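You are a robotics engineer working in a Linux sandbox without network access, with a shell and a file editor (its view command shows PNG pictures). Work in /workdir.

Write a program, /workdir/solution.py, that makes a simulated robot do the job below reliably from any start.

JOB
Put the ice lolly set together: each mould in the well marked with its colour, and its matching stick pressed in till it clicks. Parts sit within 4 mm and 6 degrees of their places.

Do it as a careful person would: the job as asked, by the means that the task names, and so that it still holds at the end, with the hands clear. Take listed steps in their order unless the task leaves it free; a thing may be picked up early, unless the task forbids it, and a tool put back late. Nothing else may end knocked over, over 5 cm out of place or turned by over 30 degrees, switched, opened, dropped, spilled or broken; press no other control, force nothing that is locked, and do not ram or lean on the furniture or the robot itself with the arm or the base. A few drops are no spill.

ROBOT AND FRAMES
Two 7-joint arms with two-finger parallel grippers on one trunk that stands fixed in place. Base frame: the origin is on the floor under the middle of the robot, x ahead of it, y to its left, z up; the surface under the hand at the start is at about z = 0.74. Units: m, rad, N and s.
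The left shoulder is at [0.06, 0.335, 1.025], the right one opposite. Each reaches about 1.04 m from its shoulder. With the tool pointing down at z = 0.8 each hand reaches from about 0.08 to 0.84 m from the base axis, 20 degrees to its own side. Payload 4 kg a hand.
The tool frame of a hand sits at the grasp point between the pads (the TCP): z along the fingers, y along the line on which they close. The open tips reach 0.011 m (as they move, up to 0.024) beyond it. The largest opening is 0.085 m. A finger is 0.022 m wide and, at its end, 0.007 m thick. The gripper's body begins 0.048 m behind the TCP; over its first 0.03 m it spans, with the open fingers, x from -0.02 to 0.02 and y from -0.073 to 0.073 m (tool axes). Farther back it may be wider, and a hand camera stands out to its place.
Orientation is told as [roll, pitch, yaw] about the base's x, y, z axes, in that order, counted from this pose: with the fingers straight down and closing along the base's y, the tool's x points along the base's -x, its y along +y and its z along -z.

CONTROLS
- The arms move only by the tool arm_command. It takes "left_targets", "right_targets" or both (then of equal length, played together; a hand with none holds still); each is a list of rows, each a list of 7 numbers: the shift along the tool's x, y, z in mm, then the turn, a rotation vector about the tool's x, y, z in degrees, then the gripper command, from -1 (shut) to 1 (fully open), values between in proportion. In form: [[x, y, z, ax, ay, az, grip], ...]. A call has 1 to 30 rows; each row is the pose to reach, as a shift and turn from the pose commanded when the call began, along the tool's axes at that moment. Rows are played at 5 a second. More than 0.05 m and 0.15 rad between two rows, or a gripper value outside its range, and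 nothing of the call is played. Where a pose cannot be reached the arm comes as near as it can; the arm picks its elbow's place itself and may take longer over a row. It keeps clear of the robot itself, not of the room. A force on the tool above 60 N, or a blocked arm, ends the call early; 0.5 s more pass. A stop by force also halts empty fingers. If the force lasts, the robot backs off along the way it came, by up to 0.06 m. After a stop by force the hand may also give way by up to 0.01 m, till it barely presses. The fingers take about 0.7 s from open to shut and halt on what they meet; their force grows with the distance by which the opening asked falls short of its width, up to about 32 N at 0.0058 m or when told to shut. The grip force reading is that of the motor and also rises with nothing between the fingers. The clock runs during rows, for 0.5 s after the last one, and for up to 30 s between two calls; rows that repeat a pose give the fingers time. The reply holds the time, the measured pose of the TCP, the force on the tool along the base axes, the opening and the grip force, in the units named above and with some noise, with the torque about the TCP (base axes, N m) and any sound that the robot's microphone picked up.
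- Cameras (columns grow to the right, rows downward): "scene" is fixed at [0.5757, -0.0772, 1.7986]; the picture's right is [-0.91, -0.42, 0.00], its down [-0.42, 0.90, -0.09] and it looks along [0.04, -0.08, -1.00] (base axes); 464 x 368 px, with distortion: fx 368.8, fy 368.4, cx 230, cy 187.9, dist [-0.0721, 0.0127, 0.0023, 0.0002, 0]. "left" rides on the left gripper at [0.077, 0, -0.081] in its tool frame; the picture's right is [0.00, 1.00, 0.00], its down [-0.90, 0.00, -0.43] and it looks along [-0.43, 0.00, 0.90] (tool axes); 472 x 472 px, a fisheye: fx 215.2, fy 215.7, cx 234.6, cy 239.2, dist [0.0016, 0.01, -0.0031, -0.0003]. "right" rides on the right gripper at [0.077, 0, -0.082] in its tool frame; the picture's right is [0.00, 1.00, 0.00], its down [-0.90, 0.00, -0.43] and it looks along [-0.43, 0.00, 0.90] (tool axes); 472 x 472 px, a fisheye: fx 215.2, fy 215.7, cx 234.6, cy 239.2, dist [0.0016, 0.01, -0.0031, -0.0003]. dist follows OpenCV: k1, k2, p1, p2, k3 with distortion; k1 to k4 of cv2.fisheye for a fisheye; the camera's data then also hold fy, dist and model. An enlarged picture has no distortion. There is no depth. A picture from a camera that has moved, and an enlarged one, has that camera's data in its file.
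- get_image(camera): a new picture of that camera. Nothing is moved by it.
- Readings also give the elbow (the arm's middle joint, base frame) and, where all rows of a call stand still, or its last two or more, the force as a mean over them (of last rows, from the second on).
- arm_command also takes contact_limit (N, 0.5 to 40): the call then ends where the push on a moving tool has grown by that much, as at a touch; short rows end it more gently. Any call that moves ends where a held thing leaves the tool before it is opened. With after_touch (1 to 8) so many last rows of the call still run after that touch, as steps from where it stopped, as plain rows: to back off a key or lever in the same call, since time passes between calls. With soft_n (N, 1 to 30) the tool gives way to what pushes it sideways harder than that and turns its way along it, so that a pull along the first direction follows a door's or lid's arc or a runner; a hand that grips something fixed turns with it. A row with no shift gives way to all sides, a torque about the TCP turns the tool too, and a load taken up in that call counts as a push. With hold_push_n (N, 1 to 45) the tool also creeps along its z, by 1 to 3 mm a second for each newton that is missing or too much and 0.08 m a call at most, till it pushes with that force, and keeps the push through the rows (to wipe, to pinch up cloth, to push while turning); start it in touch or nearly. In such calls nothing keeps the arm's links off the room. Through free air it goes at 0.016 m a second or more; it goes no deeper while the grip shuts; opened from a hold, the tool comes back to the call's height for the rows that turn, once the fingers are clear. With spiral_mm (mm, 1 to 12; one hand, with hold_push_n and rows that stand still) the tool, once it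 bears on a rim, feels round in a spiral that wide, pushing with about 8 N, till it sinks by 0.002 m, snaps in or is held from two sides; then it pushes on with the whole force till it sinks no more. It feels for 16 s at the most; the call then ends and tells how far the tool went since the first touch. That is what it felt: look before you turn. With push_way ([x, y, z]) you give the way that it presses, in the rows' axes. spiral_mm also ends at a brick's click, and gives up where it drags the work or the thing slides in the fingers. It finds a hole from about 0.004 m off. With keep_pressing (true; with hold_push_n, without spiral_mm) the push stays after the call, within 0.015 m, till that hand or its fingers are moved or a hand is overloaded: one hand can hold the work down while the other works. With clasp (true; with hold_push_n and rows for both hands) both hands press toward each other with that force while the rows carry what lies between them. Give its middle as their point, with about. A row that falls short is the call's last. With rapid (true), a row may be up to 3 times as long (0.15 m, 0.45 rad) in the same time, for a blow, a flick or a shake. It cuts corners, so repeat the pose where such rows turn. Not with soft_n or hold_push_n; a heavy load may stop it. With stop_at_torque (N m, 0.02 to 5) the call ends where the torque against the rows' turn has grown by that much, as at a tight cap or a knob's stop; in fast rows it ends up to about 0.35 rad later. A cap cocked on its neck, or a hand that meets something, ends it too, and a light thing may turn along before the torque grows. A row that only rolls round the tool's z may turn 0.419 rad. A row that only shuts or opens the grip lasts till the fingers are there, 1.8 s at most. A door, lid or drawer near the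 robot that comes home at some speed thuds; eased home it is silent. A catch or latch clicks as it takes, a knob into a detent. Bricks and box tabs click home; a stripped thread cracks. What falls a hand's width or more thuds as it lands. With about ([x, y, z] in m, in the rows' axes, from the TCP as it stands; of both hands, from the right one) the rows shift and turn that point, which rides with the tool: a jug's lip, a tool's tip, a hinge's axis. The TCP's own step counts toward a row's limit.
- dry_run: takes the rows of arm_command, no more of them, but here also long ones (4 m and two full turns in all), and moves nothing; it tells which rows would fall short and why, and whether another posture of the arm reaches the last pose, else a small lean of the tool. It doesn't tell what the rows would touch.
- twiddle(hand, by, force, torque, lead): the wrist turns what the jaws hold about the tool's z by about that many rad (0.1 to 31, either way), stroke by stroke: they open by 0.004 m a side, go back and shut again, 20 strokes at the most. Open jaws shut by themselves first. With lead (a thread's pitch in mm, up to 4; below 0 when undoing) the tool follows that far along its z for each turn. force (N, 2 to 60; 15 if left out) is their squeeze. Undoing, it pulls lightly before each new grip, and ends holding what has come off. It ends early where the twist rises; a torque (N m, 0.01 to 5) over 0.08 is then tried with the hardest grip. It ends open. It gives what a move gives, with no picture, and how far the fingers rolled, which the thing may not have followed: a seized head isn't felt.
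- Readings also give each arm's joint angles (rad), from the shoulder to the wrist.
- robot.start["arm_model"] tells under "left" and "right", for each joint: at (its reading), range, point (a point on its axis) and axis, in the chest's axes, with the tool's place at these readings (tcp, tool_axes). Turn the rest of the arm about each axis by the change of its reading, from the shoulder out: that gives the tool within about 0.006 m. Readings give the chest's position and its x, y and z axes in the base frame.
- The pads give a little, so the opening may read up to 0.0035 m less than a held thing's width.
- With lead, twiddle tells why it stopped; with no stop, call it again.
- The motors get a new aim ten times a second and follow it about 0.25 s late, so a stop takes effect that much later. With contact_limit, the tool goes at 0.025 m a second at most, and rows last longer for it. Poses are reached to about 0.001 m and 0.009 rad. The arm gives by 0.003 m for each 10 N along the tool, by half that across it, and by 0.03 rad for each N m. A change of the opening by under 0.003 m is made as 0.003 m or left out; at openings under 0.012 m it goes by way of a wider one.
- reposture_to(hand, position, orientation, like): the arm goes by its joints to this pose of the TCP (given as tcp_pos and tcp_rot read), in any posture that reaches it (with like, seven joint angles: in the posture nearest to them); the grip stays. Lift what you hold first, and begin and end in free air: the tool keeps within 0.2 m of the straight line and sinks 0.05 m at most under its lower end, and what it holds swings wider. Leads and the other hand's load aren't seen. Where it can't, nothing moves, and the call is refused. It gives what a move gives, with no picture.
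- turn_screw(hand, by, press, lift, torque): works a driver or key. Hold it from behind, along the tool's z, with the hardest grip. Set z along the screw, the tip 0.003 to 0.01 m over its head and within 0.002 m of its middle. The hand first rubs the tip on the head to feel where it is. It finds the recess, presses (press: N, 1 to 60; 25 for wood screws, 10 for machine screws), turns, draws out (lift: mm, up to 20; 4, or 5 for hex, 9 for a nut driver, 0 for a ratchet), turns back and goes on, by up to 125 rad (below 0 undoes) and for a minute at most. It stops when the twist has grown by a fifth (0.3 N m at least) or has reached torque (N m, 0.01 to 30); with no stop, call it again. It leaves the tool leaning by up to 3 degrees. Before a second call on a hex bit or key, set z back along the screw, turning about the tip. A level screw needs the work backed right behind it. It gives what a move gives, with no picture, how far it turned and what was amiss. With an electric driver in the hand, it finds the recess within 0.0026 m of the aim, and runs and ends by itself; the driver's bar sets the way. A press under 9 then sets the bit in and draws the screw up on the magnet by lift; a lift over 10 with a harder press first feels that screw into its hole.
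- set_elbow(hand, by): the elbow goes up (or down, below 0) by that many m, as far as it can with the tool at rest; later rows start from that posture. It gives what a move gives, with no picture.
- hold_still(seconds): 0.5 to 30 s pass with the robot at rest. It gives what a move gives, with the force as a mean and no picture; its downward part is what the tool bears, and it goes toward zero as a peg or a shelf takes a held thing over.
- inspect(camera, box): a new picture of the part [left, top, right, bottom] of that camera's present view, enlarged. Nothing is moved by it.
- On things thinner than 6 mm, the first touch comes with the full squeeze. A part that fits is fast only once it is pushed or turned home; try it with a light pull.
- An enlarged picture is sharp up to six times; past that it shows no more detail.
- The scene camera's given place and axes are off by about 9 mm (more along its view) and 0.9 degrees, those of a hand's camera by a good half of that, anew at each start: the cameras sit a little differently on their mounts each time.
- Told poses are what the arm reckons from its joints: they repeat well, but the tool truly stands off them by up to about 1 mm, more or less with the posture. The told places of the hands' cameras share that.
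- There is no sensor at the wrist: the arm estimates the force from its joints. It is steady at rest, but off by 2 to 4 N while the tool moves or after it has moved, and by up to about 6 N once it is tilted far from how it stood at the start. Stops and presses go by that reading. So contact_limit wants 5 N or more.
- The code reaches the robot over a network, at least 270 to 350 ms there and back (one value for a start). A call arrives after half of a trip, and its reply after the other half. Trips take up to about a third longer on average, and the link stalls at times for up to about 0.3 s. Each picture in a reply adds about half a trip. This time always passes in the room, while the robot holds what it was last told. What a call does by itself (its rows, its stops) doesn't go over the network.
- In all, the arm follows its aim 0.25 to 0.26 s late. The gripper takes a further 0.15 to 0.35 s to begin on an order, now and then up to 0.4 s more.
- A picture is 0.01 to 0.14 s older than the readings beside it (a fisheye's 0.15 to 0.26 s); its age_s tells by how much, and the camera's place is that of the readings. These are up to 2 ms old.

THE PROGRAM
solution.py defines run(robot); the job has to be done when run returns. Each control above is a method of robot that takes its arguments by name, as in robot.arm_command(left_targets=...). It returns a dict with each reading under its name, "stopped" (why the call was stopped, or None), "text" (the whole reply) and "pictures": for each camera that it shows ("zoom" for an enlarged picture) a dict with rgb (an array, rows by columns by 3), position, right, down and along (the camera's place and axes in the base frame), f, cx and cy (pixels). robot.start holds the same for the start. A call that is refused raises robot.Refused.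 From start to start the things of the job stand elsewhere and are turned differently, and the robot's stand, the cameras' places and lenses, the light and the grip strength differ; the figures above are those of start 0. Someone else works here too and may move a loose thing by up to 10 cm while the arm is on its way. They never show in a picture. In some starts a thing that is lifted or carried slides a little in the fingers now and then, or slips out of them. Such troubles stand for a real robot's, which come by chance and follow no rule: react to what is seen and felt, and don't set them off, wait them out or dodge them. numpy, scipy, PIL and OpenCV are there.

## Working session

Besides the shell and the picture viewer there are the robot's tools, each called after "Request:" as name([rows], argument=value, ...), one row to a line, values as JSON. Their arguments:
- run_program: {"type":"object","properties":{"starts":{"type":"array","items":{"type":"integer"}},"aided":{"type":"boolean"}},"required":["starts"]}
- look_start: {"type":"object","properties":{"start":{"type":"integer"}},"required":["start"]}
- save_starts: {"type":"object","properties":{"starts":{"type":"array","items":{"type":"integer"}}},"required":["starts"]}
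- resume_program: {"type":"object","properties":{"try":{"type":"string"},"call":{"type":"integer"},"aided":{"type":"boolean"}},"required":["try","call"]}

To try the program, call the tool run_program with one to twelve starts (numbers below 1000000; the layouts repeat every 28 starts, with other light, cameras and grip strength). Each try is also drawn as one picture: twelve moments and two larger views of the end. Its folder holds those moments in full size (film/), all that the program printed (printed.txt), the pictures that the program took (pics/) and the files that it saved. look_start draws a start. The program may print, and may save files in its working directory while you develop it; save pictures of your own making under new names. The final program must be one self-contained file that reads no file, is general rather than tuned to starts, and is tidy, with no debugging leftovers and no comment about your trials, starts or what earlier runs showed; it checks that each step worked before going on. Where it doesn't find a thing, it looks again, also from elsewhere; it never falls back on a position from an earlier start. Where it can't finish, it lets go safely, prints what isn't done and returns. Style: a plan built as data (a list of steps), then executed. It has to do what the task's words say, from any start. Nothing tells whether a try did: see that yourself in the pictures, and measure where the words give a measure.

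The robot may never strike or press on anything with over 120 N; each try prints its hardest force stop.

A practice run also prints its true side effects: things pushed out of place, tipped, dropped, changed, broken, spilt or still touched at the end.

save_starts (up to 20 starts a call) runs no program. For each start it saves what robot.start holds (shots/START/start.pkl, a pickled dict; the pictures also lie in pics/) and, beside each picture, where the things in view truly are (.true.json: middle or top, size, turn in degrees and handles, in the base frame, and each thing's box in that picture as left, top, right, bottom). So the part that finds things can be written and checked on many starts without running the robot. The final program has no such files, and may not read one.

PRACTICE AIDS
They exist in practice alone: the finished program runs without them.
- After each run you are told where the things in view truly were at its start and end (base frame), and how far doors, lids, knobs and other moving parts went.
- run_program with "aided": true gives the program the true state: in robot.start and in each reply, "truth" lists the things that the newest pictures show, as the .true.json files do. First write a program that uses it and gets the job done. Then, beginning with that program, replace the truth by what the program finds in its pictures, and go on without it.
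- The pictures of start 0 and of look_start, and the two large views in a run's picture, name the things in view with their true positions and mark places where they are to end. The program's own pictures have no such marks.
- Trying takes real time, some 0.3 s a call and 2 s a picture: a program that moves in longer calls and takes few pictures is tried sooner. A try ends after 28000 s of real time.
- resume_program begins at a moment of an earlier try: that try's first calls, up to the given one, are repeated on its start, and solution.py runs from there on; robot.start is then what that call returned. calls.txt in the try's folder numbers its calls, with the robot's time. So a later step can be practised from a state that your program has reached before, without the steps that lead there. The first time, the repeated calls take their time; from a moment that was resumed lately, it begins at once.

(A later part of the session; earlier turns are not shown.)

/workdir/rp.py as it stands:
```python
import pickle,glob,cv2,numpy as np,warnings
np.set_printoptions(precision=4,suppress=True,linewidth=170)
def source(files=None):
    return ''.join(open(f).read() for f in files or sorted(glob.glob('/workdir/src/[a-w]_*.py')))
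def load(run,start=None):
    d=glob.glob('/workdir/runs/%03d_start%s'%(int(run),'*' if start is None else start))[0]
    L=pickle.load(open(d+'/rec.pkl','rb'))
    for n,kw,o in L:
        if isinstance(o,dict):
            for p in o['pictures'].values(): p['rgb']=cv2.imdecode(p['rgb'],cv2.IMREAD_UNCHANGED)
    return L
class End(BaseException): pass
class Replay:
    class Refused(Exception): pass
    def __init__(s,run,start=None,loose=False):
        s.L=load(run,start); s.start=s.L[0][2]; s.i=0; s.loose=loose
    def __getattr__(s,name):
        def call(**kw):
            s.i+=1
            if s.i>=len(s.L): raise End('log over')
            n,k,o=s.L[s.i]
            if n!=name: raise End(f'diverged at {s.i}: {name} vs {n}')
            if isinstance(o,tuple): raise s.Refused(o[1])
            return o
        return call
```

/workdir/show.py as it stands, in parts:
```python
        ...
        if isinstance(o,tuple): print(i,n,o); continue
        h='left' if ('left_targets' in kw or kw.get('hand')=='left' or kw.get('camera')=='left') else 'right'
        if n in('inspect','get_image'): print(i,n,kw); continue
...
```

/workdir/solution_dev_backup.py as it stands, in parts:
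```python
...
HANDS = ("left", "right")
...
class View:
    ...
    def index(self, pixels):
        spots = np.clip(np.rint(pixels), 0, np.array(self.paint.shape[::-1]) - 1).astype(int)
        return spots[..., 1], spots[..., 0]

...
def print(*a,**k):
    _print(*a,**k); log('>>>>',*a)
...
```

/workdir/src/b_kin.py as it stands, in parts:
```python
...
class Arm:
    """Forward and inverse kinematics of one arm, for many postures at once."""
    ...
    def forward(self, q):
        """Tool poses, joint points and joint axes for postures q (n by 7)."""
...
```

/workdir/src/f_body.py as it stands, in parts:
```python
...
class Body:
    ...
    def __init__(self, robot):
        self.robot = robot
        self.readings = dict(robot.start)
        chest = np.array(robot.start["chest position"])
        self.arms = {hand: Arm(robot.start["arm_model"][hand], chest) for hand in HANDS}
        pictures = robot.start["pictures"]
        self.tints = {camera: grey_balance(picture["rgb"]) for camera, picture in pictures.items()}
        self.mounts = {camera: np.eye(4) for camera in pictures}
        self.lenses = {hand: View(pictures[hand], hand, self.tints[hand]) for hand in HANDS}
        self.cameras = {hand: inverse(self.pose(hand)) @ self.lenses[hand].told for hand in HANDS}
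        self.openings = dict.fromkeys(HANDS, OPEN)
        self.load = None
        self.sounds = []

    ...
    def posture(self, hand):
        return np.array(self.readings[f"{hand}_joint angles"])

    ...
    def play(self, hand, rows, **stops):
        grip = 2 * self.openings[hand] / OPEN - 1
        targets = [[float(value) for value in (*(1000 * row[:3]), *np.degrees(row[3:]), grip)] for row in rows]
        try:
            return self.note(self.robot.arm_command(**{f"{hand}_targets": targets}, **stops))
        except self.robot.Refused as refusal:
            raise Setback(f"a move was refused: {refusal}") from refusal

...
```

View /workdir/v/a.png

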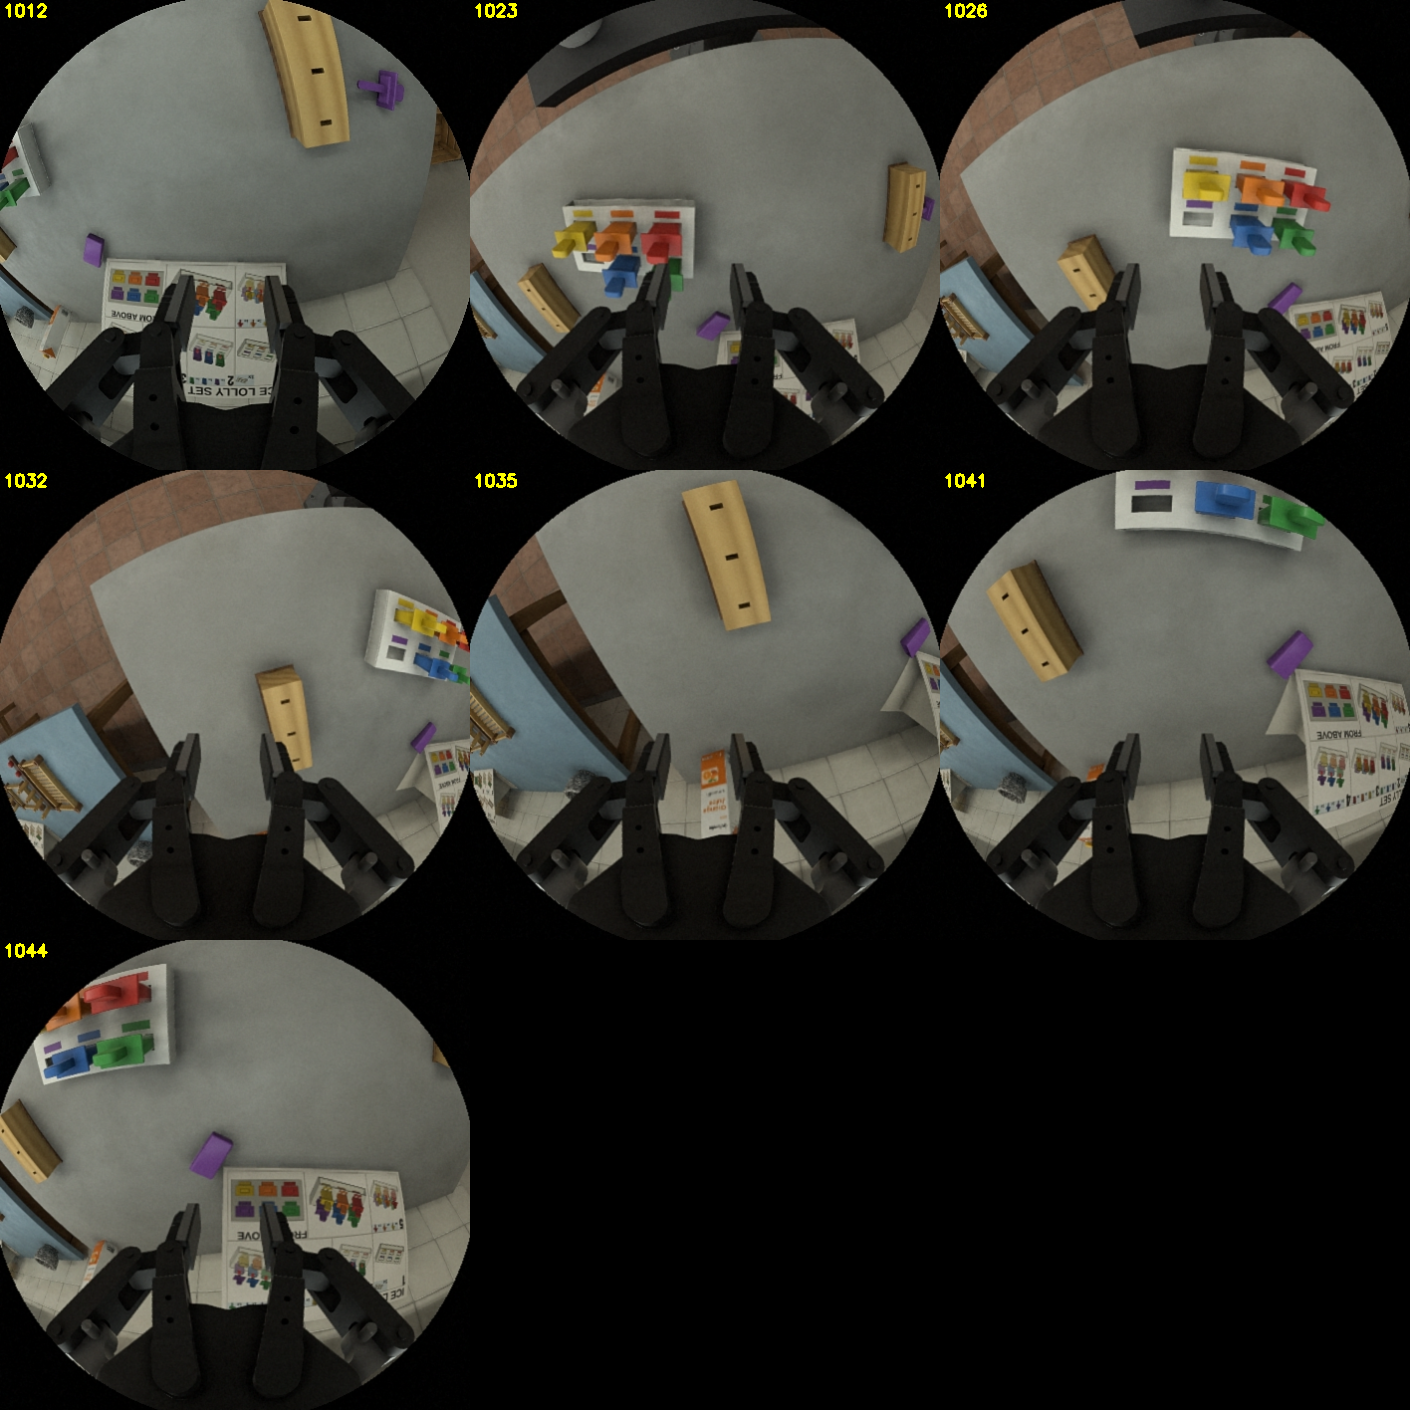

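```bash
cd /workdir && cat src/b_kin.py | head -50; cat > d14.py <<'EOF'
from rp import *
exec(source())
import sys
def seg(P,a,b):
    t=np.clip((P-a)@(b-a)/((b-a)@(b-a)),0,1); return np.linalg.norm(P-a-t[:,None]*(b-a),axis=1)
rows=[]
for d in sorted(glob.glob('runs/01[346]_start*')):
    L=pickle.load(open(d+'/rec.pkl','rb')); S=L[0][2]; A={h:Arm(S['arm_model'][h],np.array(S['chest position'])) for h in HANDS}
    for i,(n,kw,o) in enumerate(L):
        if n!='arm_command' or not isinstance(o,dict): continue
        h='left' if 'left_targets' in kw else 'right'; k=HANDS[1-HANDS.index(h)]
        T,J,_=A[h].forward(np.array(o[h+'_joint angles'])); T2,J2,_=A[k].forward(np.array(o[k+'_joint angles']))
        P=np.concatenate([np.linspace(J[0,3],J[0,5],12),np.linspace(J[0,5],T[0,:3,3],12)])
        D=np.minimum(seg(P,J2[0,1],J2[0,3]),seg(P,J2[0,3],J2[0,5])); msg=[l for l in o['text'].split('\n') if 'out of reach' in l]
        if msg or D.min()<0.17: print(d[5:],i,h,'%.3f'%D.min(),D.argmin(),J[0,5].round(2),msg[0][-110:] if msg else '')
print(J2[0].round(3))
EOF
python3 d14.py | awk '{k=$1 $4; if(!(k in s)){s[k]=1; print}}' | cut -c1-200 | head -60
```

```text
# ---------------------------------------------------------------- arm kinematics

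class Arm:
    """Forward and inverse kinematics of one arm, for many postures at once."""

    def __init__(self, model, chest):
        points = np.array(model["point"], float) + chest
        axes = unit(np.array(model["axis"], float))
        tool = frame(np.array(model["tcp"]) + chest, np.array(model["tool_axes"], float).T)
        for i, angle in enumerate(model["at"]):
            back = turn(-angle * axes[i])
            points[i + 1:] = (points[i + 1:] - points[i]) @ back.T + points[i]
            axes[i + 1:] = axes[i + 1:] @ back.T
            tool = frame(points[i] - back @ points[i], back) @ tool
        tool[:3, :3] = turn(turn_vector(tool[:3, :3]))
        self.points, self.axes, self.tool = points, axes, tool
        self.low, self.high = np.array(model["range"], float).T
        self.signs = np.sign(axes.sum(axis=1))
        self.shoulder = points[1]
        self.upper = np.linalg.norm(points[3] - points[1])
        self.fore = np.linalg.norm(points[5] - points[3])
        self.hand = np.linalg.norm(tool[:3, 3] - points[5])

    def forward(self, q):
        """Tool poses, joint points and joint axes for postures q (n by 7)."""
        q = np.atleast_2d(q)
        spin, shift = np.tile(np.eye(3), (len(q), 1, 1)), np.zeros((len(q), 3))
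        points, axes = np.empty((len(q), 7, 3)), np.empty((len(q), 7, 3))
        for i in range(7):
            points[:, i] = spin @ self.points[i] + shift
            axes[:, i] = spin @ self.axes[i]
            spin = spin @ many_turns(self.axes[i], q[:, i])
            shift = points[:, i] - spin @ self.points[i]
        tools = np.tile(np.eye(4), (len(q), 1, 1))
        tools[:, :3, :3] = spin @ self.tool[:3, :3]
        tools[:, :3, 3] = spin @ self.tool[:3, 3] + shift
        return tools, points, axes

    def refine(self, q, goals, rounds=6):
        """Damped Newton steps from postures q to tool poses; also tells which arrived."""
        q = np.array(np.atleast_2d(q), float)
        goals = np.broadcast_to(goals, (len(q), 4, 4))
        for round_ in range(rounds + 1):
            tools, points, axes = self.forward(q)
            error = np.c_[goals[:, :3, 3] - tools[:, :3, 3],
                          turn_vector(goals[:, :3, :3] @ tools[:, :3, :3].transpose(0, 2, 1))]
            if round_ == rounds or np.abs(error).max() < 1e-4:
                return q, np.abs(error).max(axis=1) < 1e-3
            jacobian = np.concatenate([np.cross(axes, tools[:, None, :3, 3] - points), axes], axis=2)
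            square = jacobian.transpose(0, 2, 1) @ jacobian + 1e-5 * np.eye(6)
014_start1 310 left 0.151 14 [ 0.02 -0.2   1.21] 
014_start1 311 left 0.138 13 [ 0.02 -0.2   1.01] 
014_start1 314 left 0.146 11 [ 0.05 -0.2   0.96] 
014_start1 317 left 0.163 11 [ 0.08 -0.2   0.94] 
014_start1 318 left 0.162 11 [ 0.08 -0.2   0.94] 
014_start1 319 left 0.141 11 [ 0.08 -0.2   0.99] 
014_start1 321 left 0.143 11 [ 0.08 -0.2   1.11] 
016_start10 314 left 0.148 14 [ 0.02 -0.2   1.21] 
016_start10 317 left 0.135 13 [ 0.02 -0.2   1.01] 
016_start10 320 left 0.146 11 [ 0.05 -0.2   0.96] 
016_start10 322 left 0.149 11 [ 0.06 -0.2   0.95] 
016_start10 323 left 0.162 11 [ 0.09 -0.2   0.94] 
016_start10 325 left 0.140 11 [ 0.09 -0.2   0.99] 
016_start10 327 left 0.141 11 [ 0.09 -0.2   1.11] 
016_start13 85 left 0.155 11 [ 0.2  -0.26  1.23] 
016_start13 88 left 0.153 11 [ 0.2  -0.26  1.23] 
016_start13 584 left 0.156 11 [ 0.21 -0.28  1.16] 
016_start13 585 left 0.075 11 [ 0.14 -0.34  1.18] 
016_start13 586 left 0.079 11 [ 0.15 -0.33  1.13] 
016_start13 591 left 0.083 11 [ 0.15 -0.33  1.11] 
016_start13 594 left 0.084 11 [ 0.15 -0.33  1.11] 
016_start13 600 left 0.085 11 [ 0.15 -0.33  1.11] 
016_start13 608 left 0.082 11 [ 0.15 -0.33  1.11] 
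016_start13 613 left 0.086 11 [ 0.15 -0.33  1.11] pproached as far as the arm can: row 1 (row 1: the arm would meet the other arm; short by 0.018 m and 0.0 rad)
016_start13 614 left 0.081 11 [ 0.15 -0.33  1.11] 
016_start13 628 left 0.078 11 [ 0.15 -0.33  1.19] pproached as far as the arm can: row 3 (row 3: the arm would meet the other arm; short by 0.013 m and 0.0 rad)
016_start13 691 left 0.076 11 [ 0.15 -0.34  1.18] roached as far as the arm can: row 6 (row 6: the arm would meet the other arm; short by 0.003 m and 0.017 rad)
016_start13 697 left 0.099 11 [ 0.17 -0.34  1.15] 
016_start13 700 left 0.098 11 [ 0.17 -0.34  1.14] 
016_start13 701 left 0.103 11 [ 0.17 -0.34  1.1 ] 
016_start13 702 left 0.093 9 [ 0.17 -0.34  1.06] roached as far as the arm can: row 25 (row 25: the arm would meet the other arm; short by 0.004 m and 0.0 rad)
016_start13 703 left 0.094 9 [ 0.17 -0.34  1.07] 
016_start13 705 left 0.095 9 [ 0.17 -0.34  1.07] 
016_start13 707 left 0.096 9 [ 0.17 -0.34  1.06] 
016_start13 709 left 0.091 9 [ 0.17 -0.34  1.06] pproached as far as the arm can: row 1 (row 1: the arm would meet the other arm; short by 0.007 m and 0.0 rad)
016_start13 710 left 0.089 10 [ 0.17 -0.34  1.18] 
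016_start13 807 left 0.151 11 [ 0.2  -0.27  1.21] 
016_start13 808 left 0.149 11 [ 0.2  -0.27  1.17] 
016_start13 821 left 0.134 11 [ 0.17 -0.26  1.09] 
016_start13 822 left 0.124 11 [ 0.15 -0.25  1.14] 
016_start16 95 left 0.163 11 [ 0.15 -0.2   1.23] 
016_start8 145 right 0.168 11 [0.23 0.28 1.21] 
016_start8 578 left 0.102 11 [ 0.18 -0.35  1.21] ached as far as the arm can: row 16 (row 16: the arm would meet the other arm; short by 0.008 m and 0.017 rad)
016_start8 642 left 0.101 10 [ 0.18 -0.36  1.21] oached as far as the arm can: row 16 (row 16: the arm would meet the other arm; short by 0.01 m and 0.017 rad)
016_start8 772 left 0.103 11 [ 0.18 -0.35  1.22] ached as far as the arm can: row 16 (row 16: the arm would meet the other arm; short by 0.014 m and 0.017 rad)
016_start8 978 left 0.100 11 [ 0.18 -0.35  1.22] ached as far as the arm can: row 16 (row 16: the arm would meet the other arm; short by 0.015 m and 0.035 rad)
[[0.06  0.33  0.897]
 [0.056 0.334 1.025]
 [0.073 0.36  1.233]
 [0.1   0.377 1.441]
 [0.235 0.532 1.406]
 [0.302 0.613 1.388]
 [0.317 0.617 1.221]]
```

```bash
cd /workdir && cat t9.py; cat tr.py; sed -n 50,82p src/b_kin.py
```

```text
from rp import *
exec(source())
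import json,time,sys
def world(s):
    seen=[]; things=[]
    for c in ['scene','left','right']:
        for t in json.load(open(f'/workdir/shots/{s}/pics/000_{c}.true.json'))['things']:
            if (t['name'],t['centre']) in seen: continue
            seen.append((t['name'],t['centre'])); n=t['name'].split(); R=turn(np.radians(t['yaw'])*Z)@turn(np.radians(t['tilt'])*X); c0=np.array(t['centre'])
            if n[-1]=='stand': things.append(Thing('stand','',level(*c0[:2],np.radians(t['yaw']))))
            elif n[-1]=='holder': things.append(Thing('holder','wood',level(*c0[:2],np.radians(t['yaw']))))
            elif n[-1]=='mould': things.append(Thing('mould',n[0],frame(c0+R@[0,0,.0425],R)))
            elif n[-1]=='stick':
                P=frame(c0+R@[0,0,.010],R)
                if t['tilt']==106: P=frame([*P[:2,3],TABLE+.0173],turn(np.radians(t['yaw'])*Z)@RESTS['stick'][0][:3,:3])
                things.append(Thing('stick',n[0],P))
    return things
COLS=['green','blue','purple','red','orange','yellow']
class Sc:
    def __init__(s,th): s.things=th; s.stand=[t for t in th if t.kind=='stand'][0]
    def obstacles(s,without=None): return [TABLE_TOP,*ROOM]+[b for t in s.things if t is not without for b in t.boxes()]
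    def seat(s,p): return s.stand.pose@frame(WELLS[COLS.index(p.colour)]+SEAT_HEIGHT*Z)
class R:
    def __init__(s,i): s.start=pickle.load(open(f'shots/{i}/start.pkl','rb'))
def gname(g):
    z=g.grasp[:3,2]; t=np.degrees(np.arccos(-z[2]))*np.sign(g.grasp[2,0]+1e-9); return '%.0f/%.0f'%(g.width*1000,t)+('' if np.allclose(g.aim,g.grasp) else 's%.0f'%np.degrees(gap(g.aim,g.grasp)[1]))
if __name__=='__main__':
  for kind in RESTS:
    for g in grips_for(kind)[::2]:
        c=clearance(np.array([backed(g.aim,d) for d in (0,.01,.02,.03)]),hand_boxes(g.opening),SOLIDS[kind]).min()
        if c<0.001: print('own',kind,gname(g),round(c*1000,1))
  for s in map(int,sys.argv[1:]):
    th=world(s); sc=Sc(th); b=Body(R(s)); pl=Planner(Pilot(b,sc),sc); t0=time.time(); out=[]
    far=sc.stand.pose[0,1]>0
    order=[('mould',c) for c in COLOURS]+[('stick',c) for c in (COLOURS if far else COLOURS[3:]+COLOURS[:3])]
    for k,c in order:
        p=[t for t in th if t.kind==k and t.colour==c]
        if not p:
            th.append(Thing(k,c,sc.seat(Thing(k,c)))); out.append('?'); continue
        p=p[0]; o=c[0]+':'
        for i in range(4):
            m=pl.next_move(p)
            if m is None: o+='NONE'; break
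            if i==0: o+='%.1f'%pl.last_cost
            if k=='stick' and (m.grip.cost>1.3 or pl.last_cost>6) or k=='mould' and m.place!='seat' or m.grip.cost>0.3: o+=m.hand[0].upper()+gname(m.grip)+{'seat':'','rim':'^','table':'_'}[m.place]
            p.pose=m.pose
            if m.place=='seat': break
        p.pose=sc.seat(p); out.append(o)
    print(s,'h%d'%sum(t.kind=='holder' for t in th),' '.join(out),'%.0fs'%(time.time()-t0),flush=True)
import json,pickle
def truth(s):
    T={}
    for c in ['scene','left','right']:
        for t in json.load(open(f'/workdir/shots/{s}/pics/000_{c}.true.json'))['things']:
            T[t['name']]=t
    return T
            square = jacobian.transpose(0, 2, 1) @ jacobian + 1e-5 * np.eye(6)
            step = (jacobian @ np.linalg.solve(square, error[..., None]))[..., 0]
            q += step / np.maximum(1, np.abs(step).max(axis=1, keepdims=True) / 0.4)

    def solve(self, goals, swivels):
        """Near postures (goals by swivels by 7) for an ideal arm; swivel 0 has the elbow on top."""
        reach = goals[:, :3, 3] - self.hand * goals[:, :3, 2] - self.shoulder
        span = np.linalg.norm(reach, axis=1)
        ahead = reach / span[:, None]
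        side = unit(np.cross(Z, ahead))
        up = np.cross(ahead, side)
        bend = np.arccos(np.clip((span ** 2 - self.upper ** 2 - self.fore ** 2)
                                 / (2 * self.upper * self.fore), -1, 1))
        lift = np.arctan2(self.fore * np.sin(bend), self.upper + self.fore * np.cos(bend))[:, None, None]
        out = np.cos(swivels)[:, None] * up[:, None] + np.sin(swivels)[:, None] * side[:, None]
        along = np.cos(lift) * ahead[:, None] + np.sin(lift) * out
        hinge = np.cross(out, ahead[:, None])
        upper = np.stack([np.cross(hinge, along), hinge, along], axis=-1)
        fore = upper @ many_turns(Y, bend)[:, None]
        wrist = fore.transpose(0, 1, 3, 2) @ (goals[:, :3, :3] @ self.tool[:3, :3].T)[:, None]

        def three_angles(m):
            return [np.arctan2(m[..., 1, 2], m[..., 0, 2]), np.arccos(np.clip(m[..., 2, 2], -1, 1)),
                    np.arctan2(m[..., 2, 1], -m[..., 2, 0])]

        bends = np.broadcast_to(bend[:, None], upper.shape[:2])
        return np.stack(three_angles(upper) + [bends] + three_angles(wrist), axis=-1) * self.signs

    def slack(self, q):
        """How far each posture is from the nearest joint end."""
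        return np.minimum(q - self.low, self.high - q).min(axis=-1)
```

```bash
cd /workdir && python3 - <<'EOF'
import json
for s in range(28):
    o=[]
    for c in ['scene','left','right']:
        for t in json.load(open(f'/workdir/shots/{s}/pics/000_{c}.true.json'))['things']:
            if 'lolly' not in t['name'] and 'holder' not in t['name']: o.append((t['name'],t['centre'],t['yaw'],t.get('size')))
    print(s,o[:1],end=' ')
EOF
echo; python3 - <<'EOF'
import pickle,numpy as np
for t in pickle.load(open('/workdir/v/s13.pkl','rb'))[0]:
    if t[0]=='leaflet': print(t[2].round(3))
EOF
```

```text
0 [] 1 [] 2 [] 3 [] 4 [] 5 [] 6 [] 7 [] 8 [] 9 [] 10 [] 11 [] 12 [] 13 [] 14 [] 15 [] 16 [] 17 [] 18 [] 19 [('leaflet', [0.907, -0.083, 0.873], -93.0, [0.42, 0.193, 0.265])] 20 [] 21 [] 22 [] 23 [] 24 [] 25 [] 26 [] 27 [] 
[[-0.309  0.951  0.     0.862]
 [-0.951 -0.309  0.    -0.079]
 [ 0.     0.     1.     0.74 ]
 [ 0.     0.     0.     1.   ]]
```

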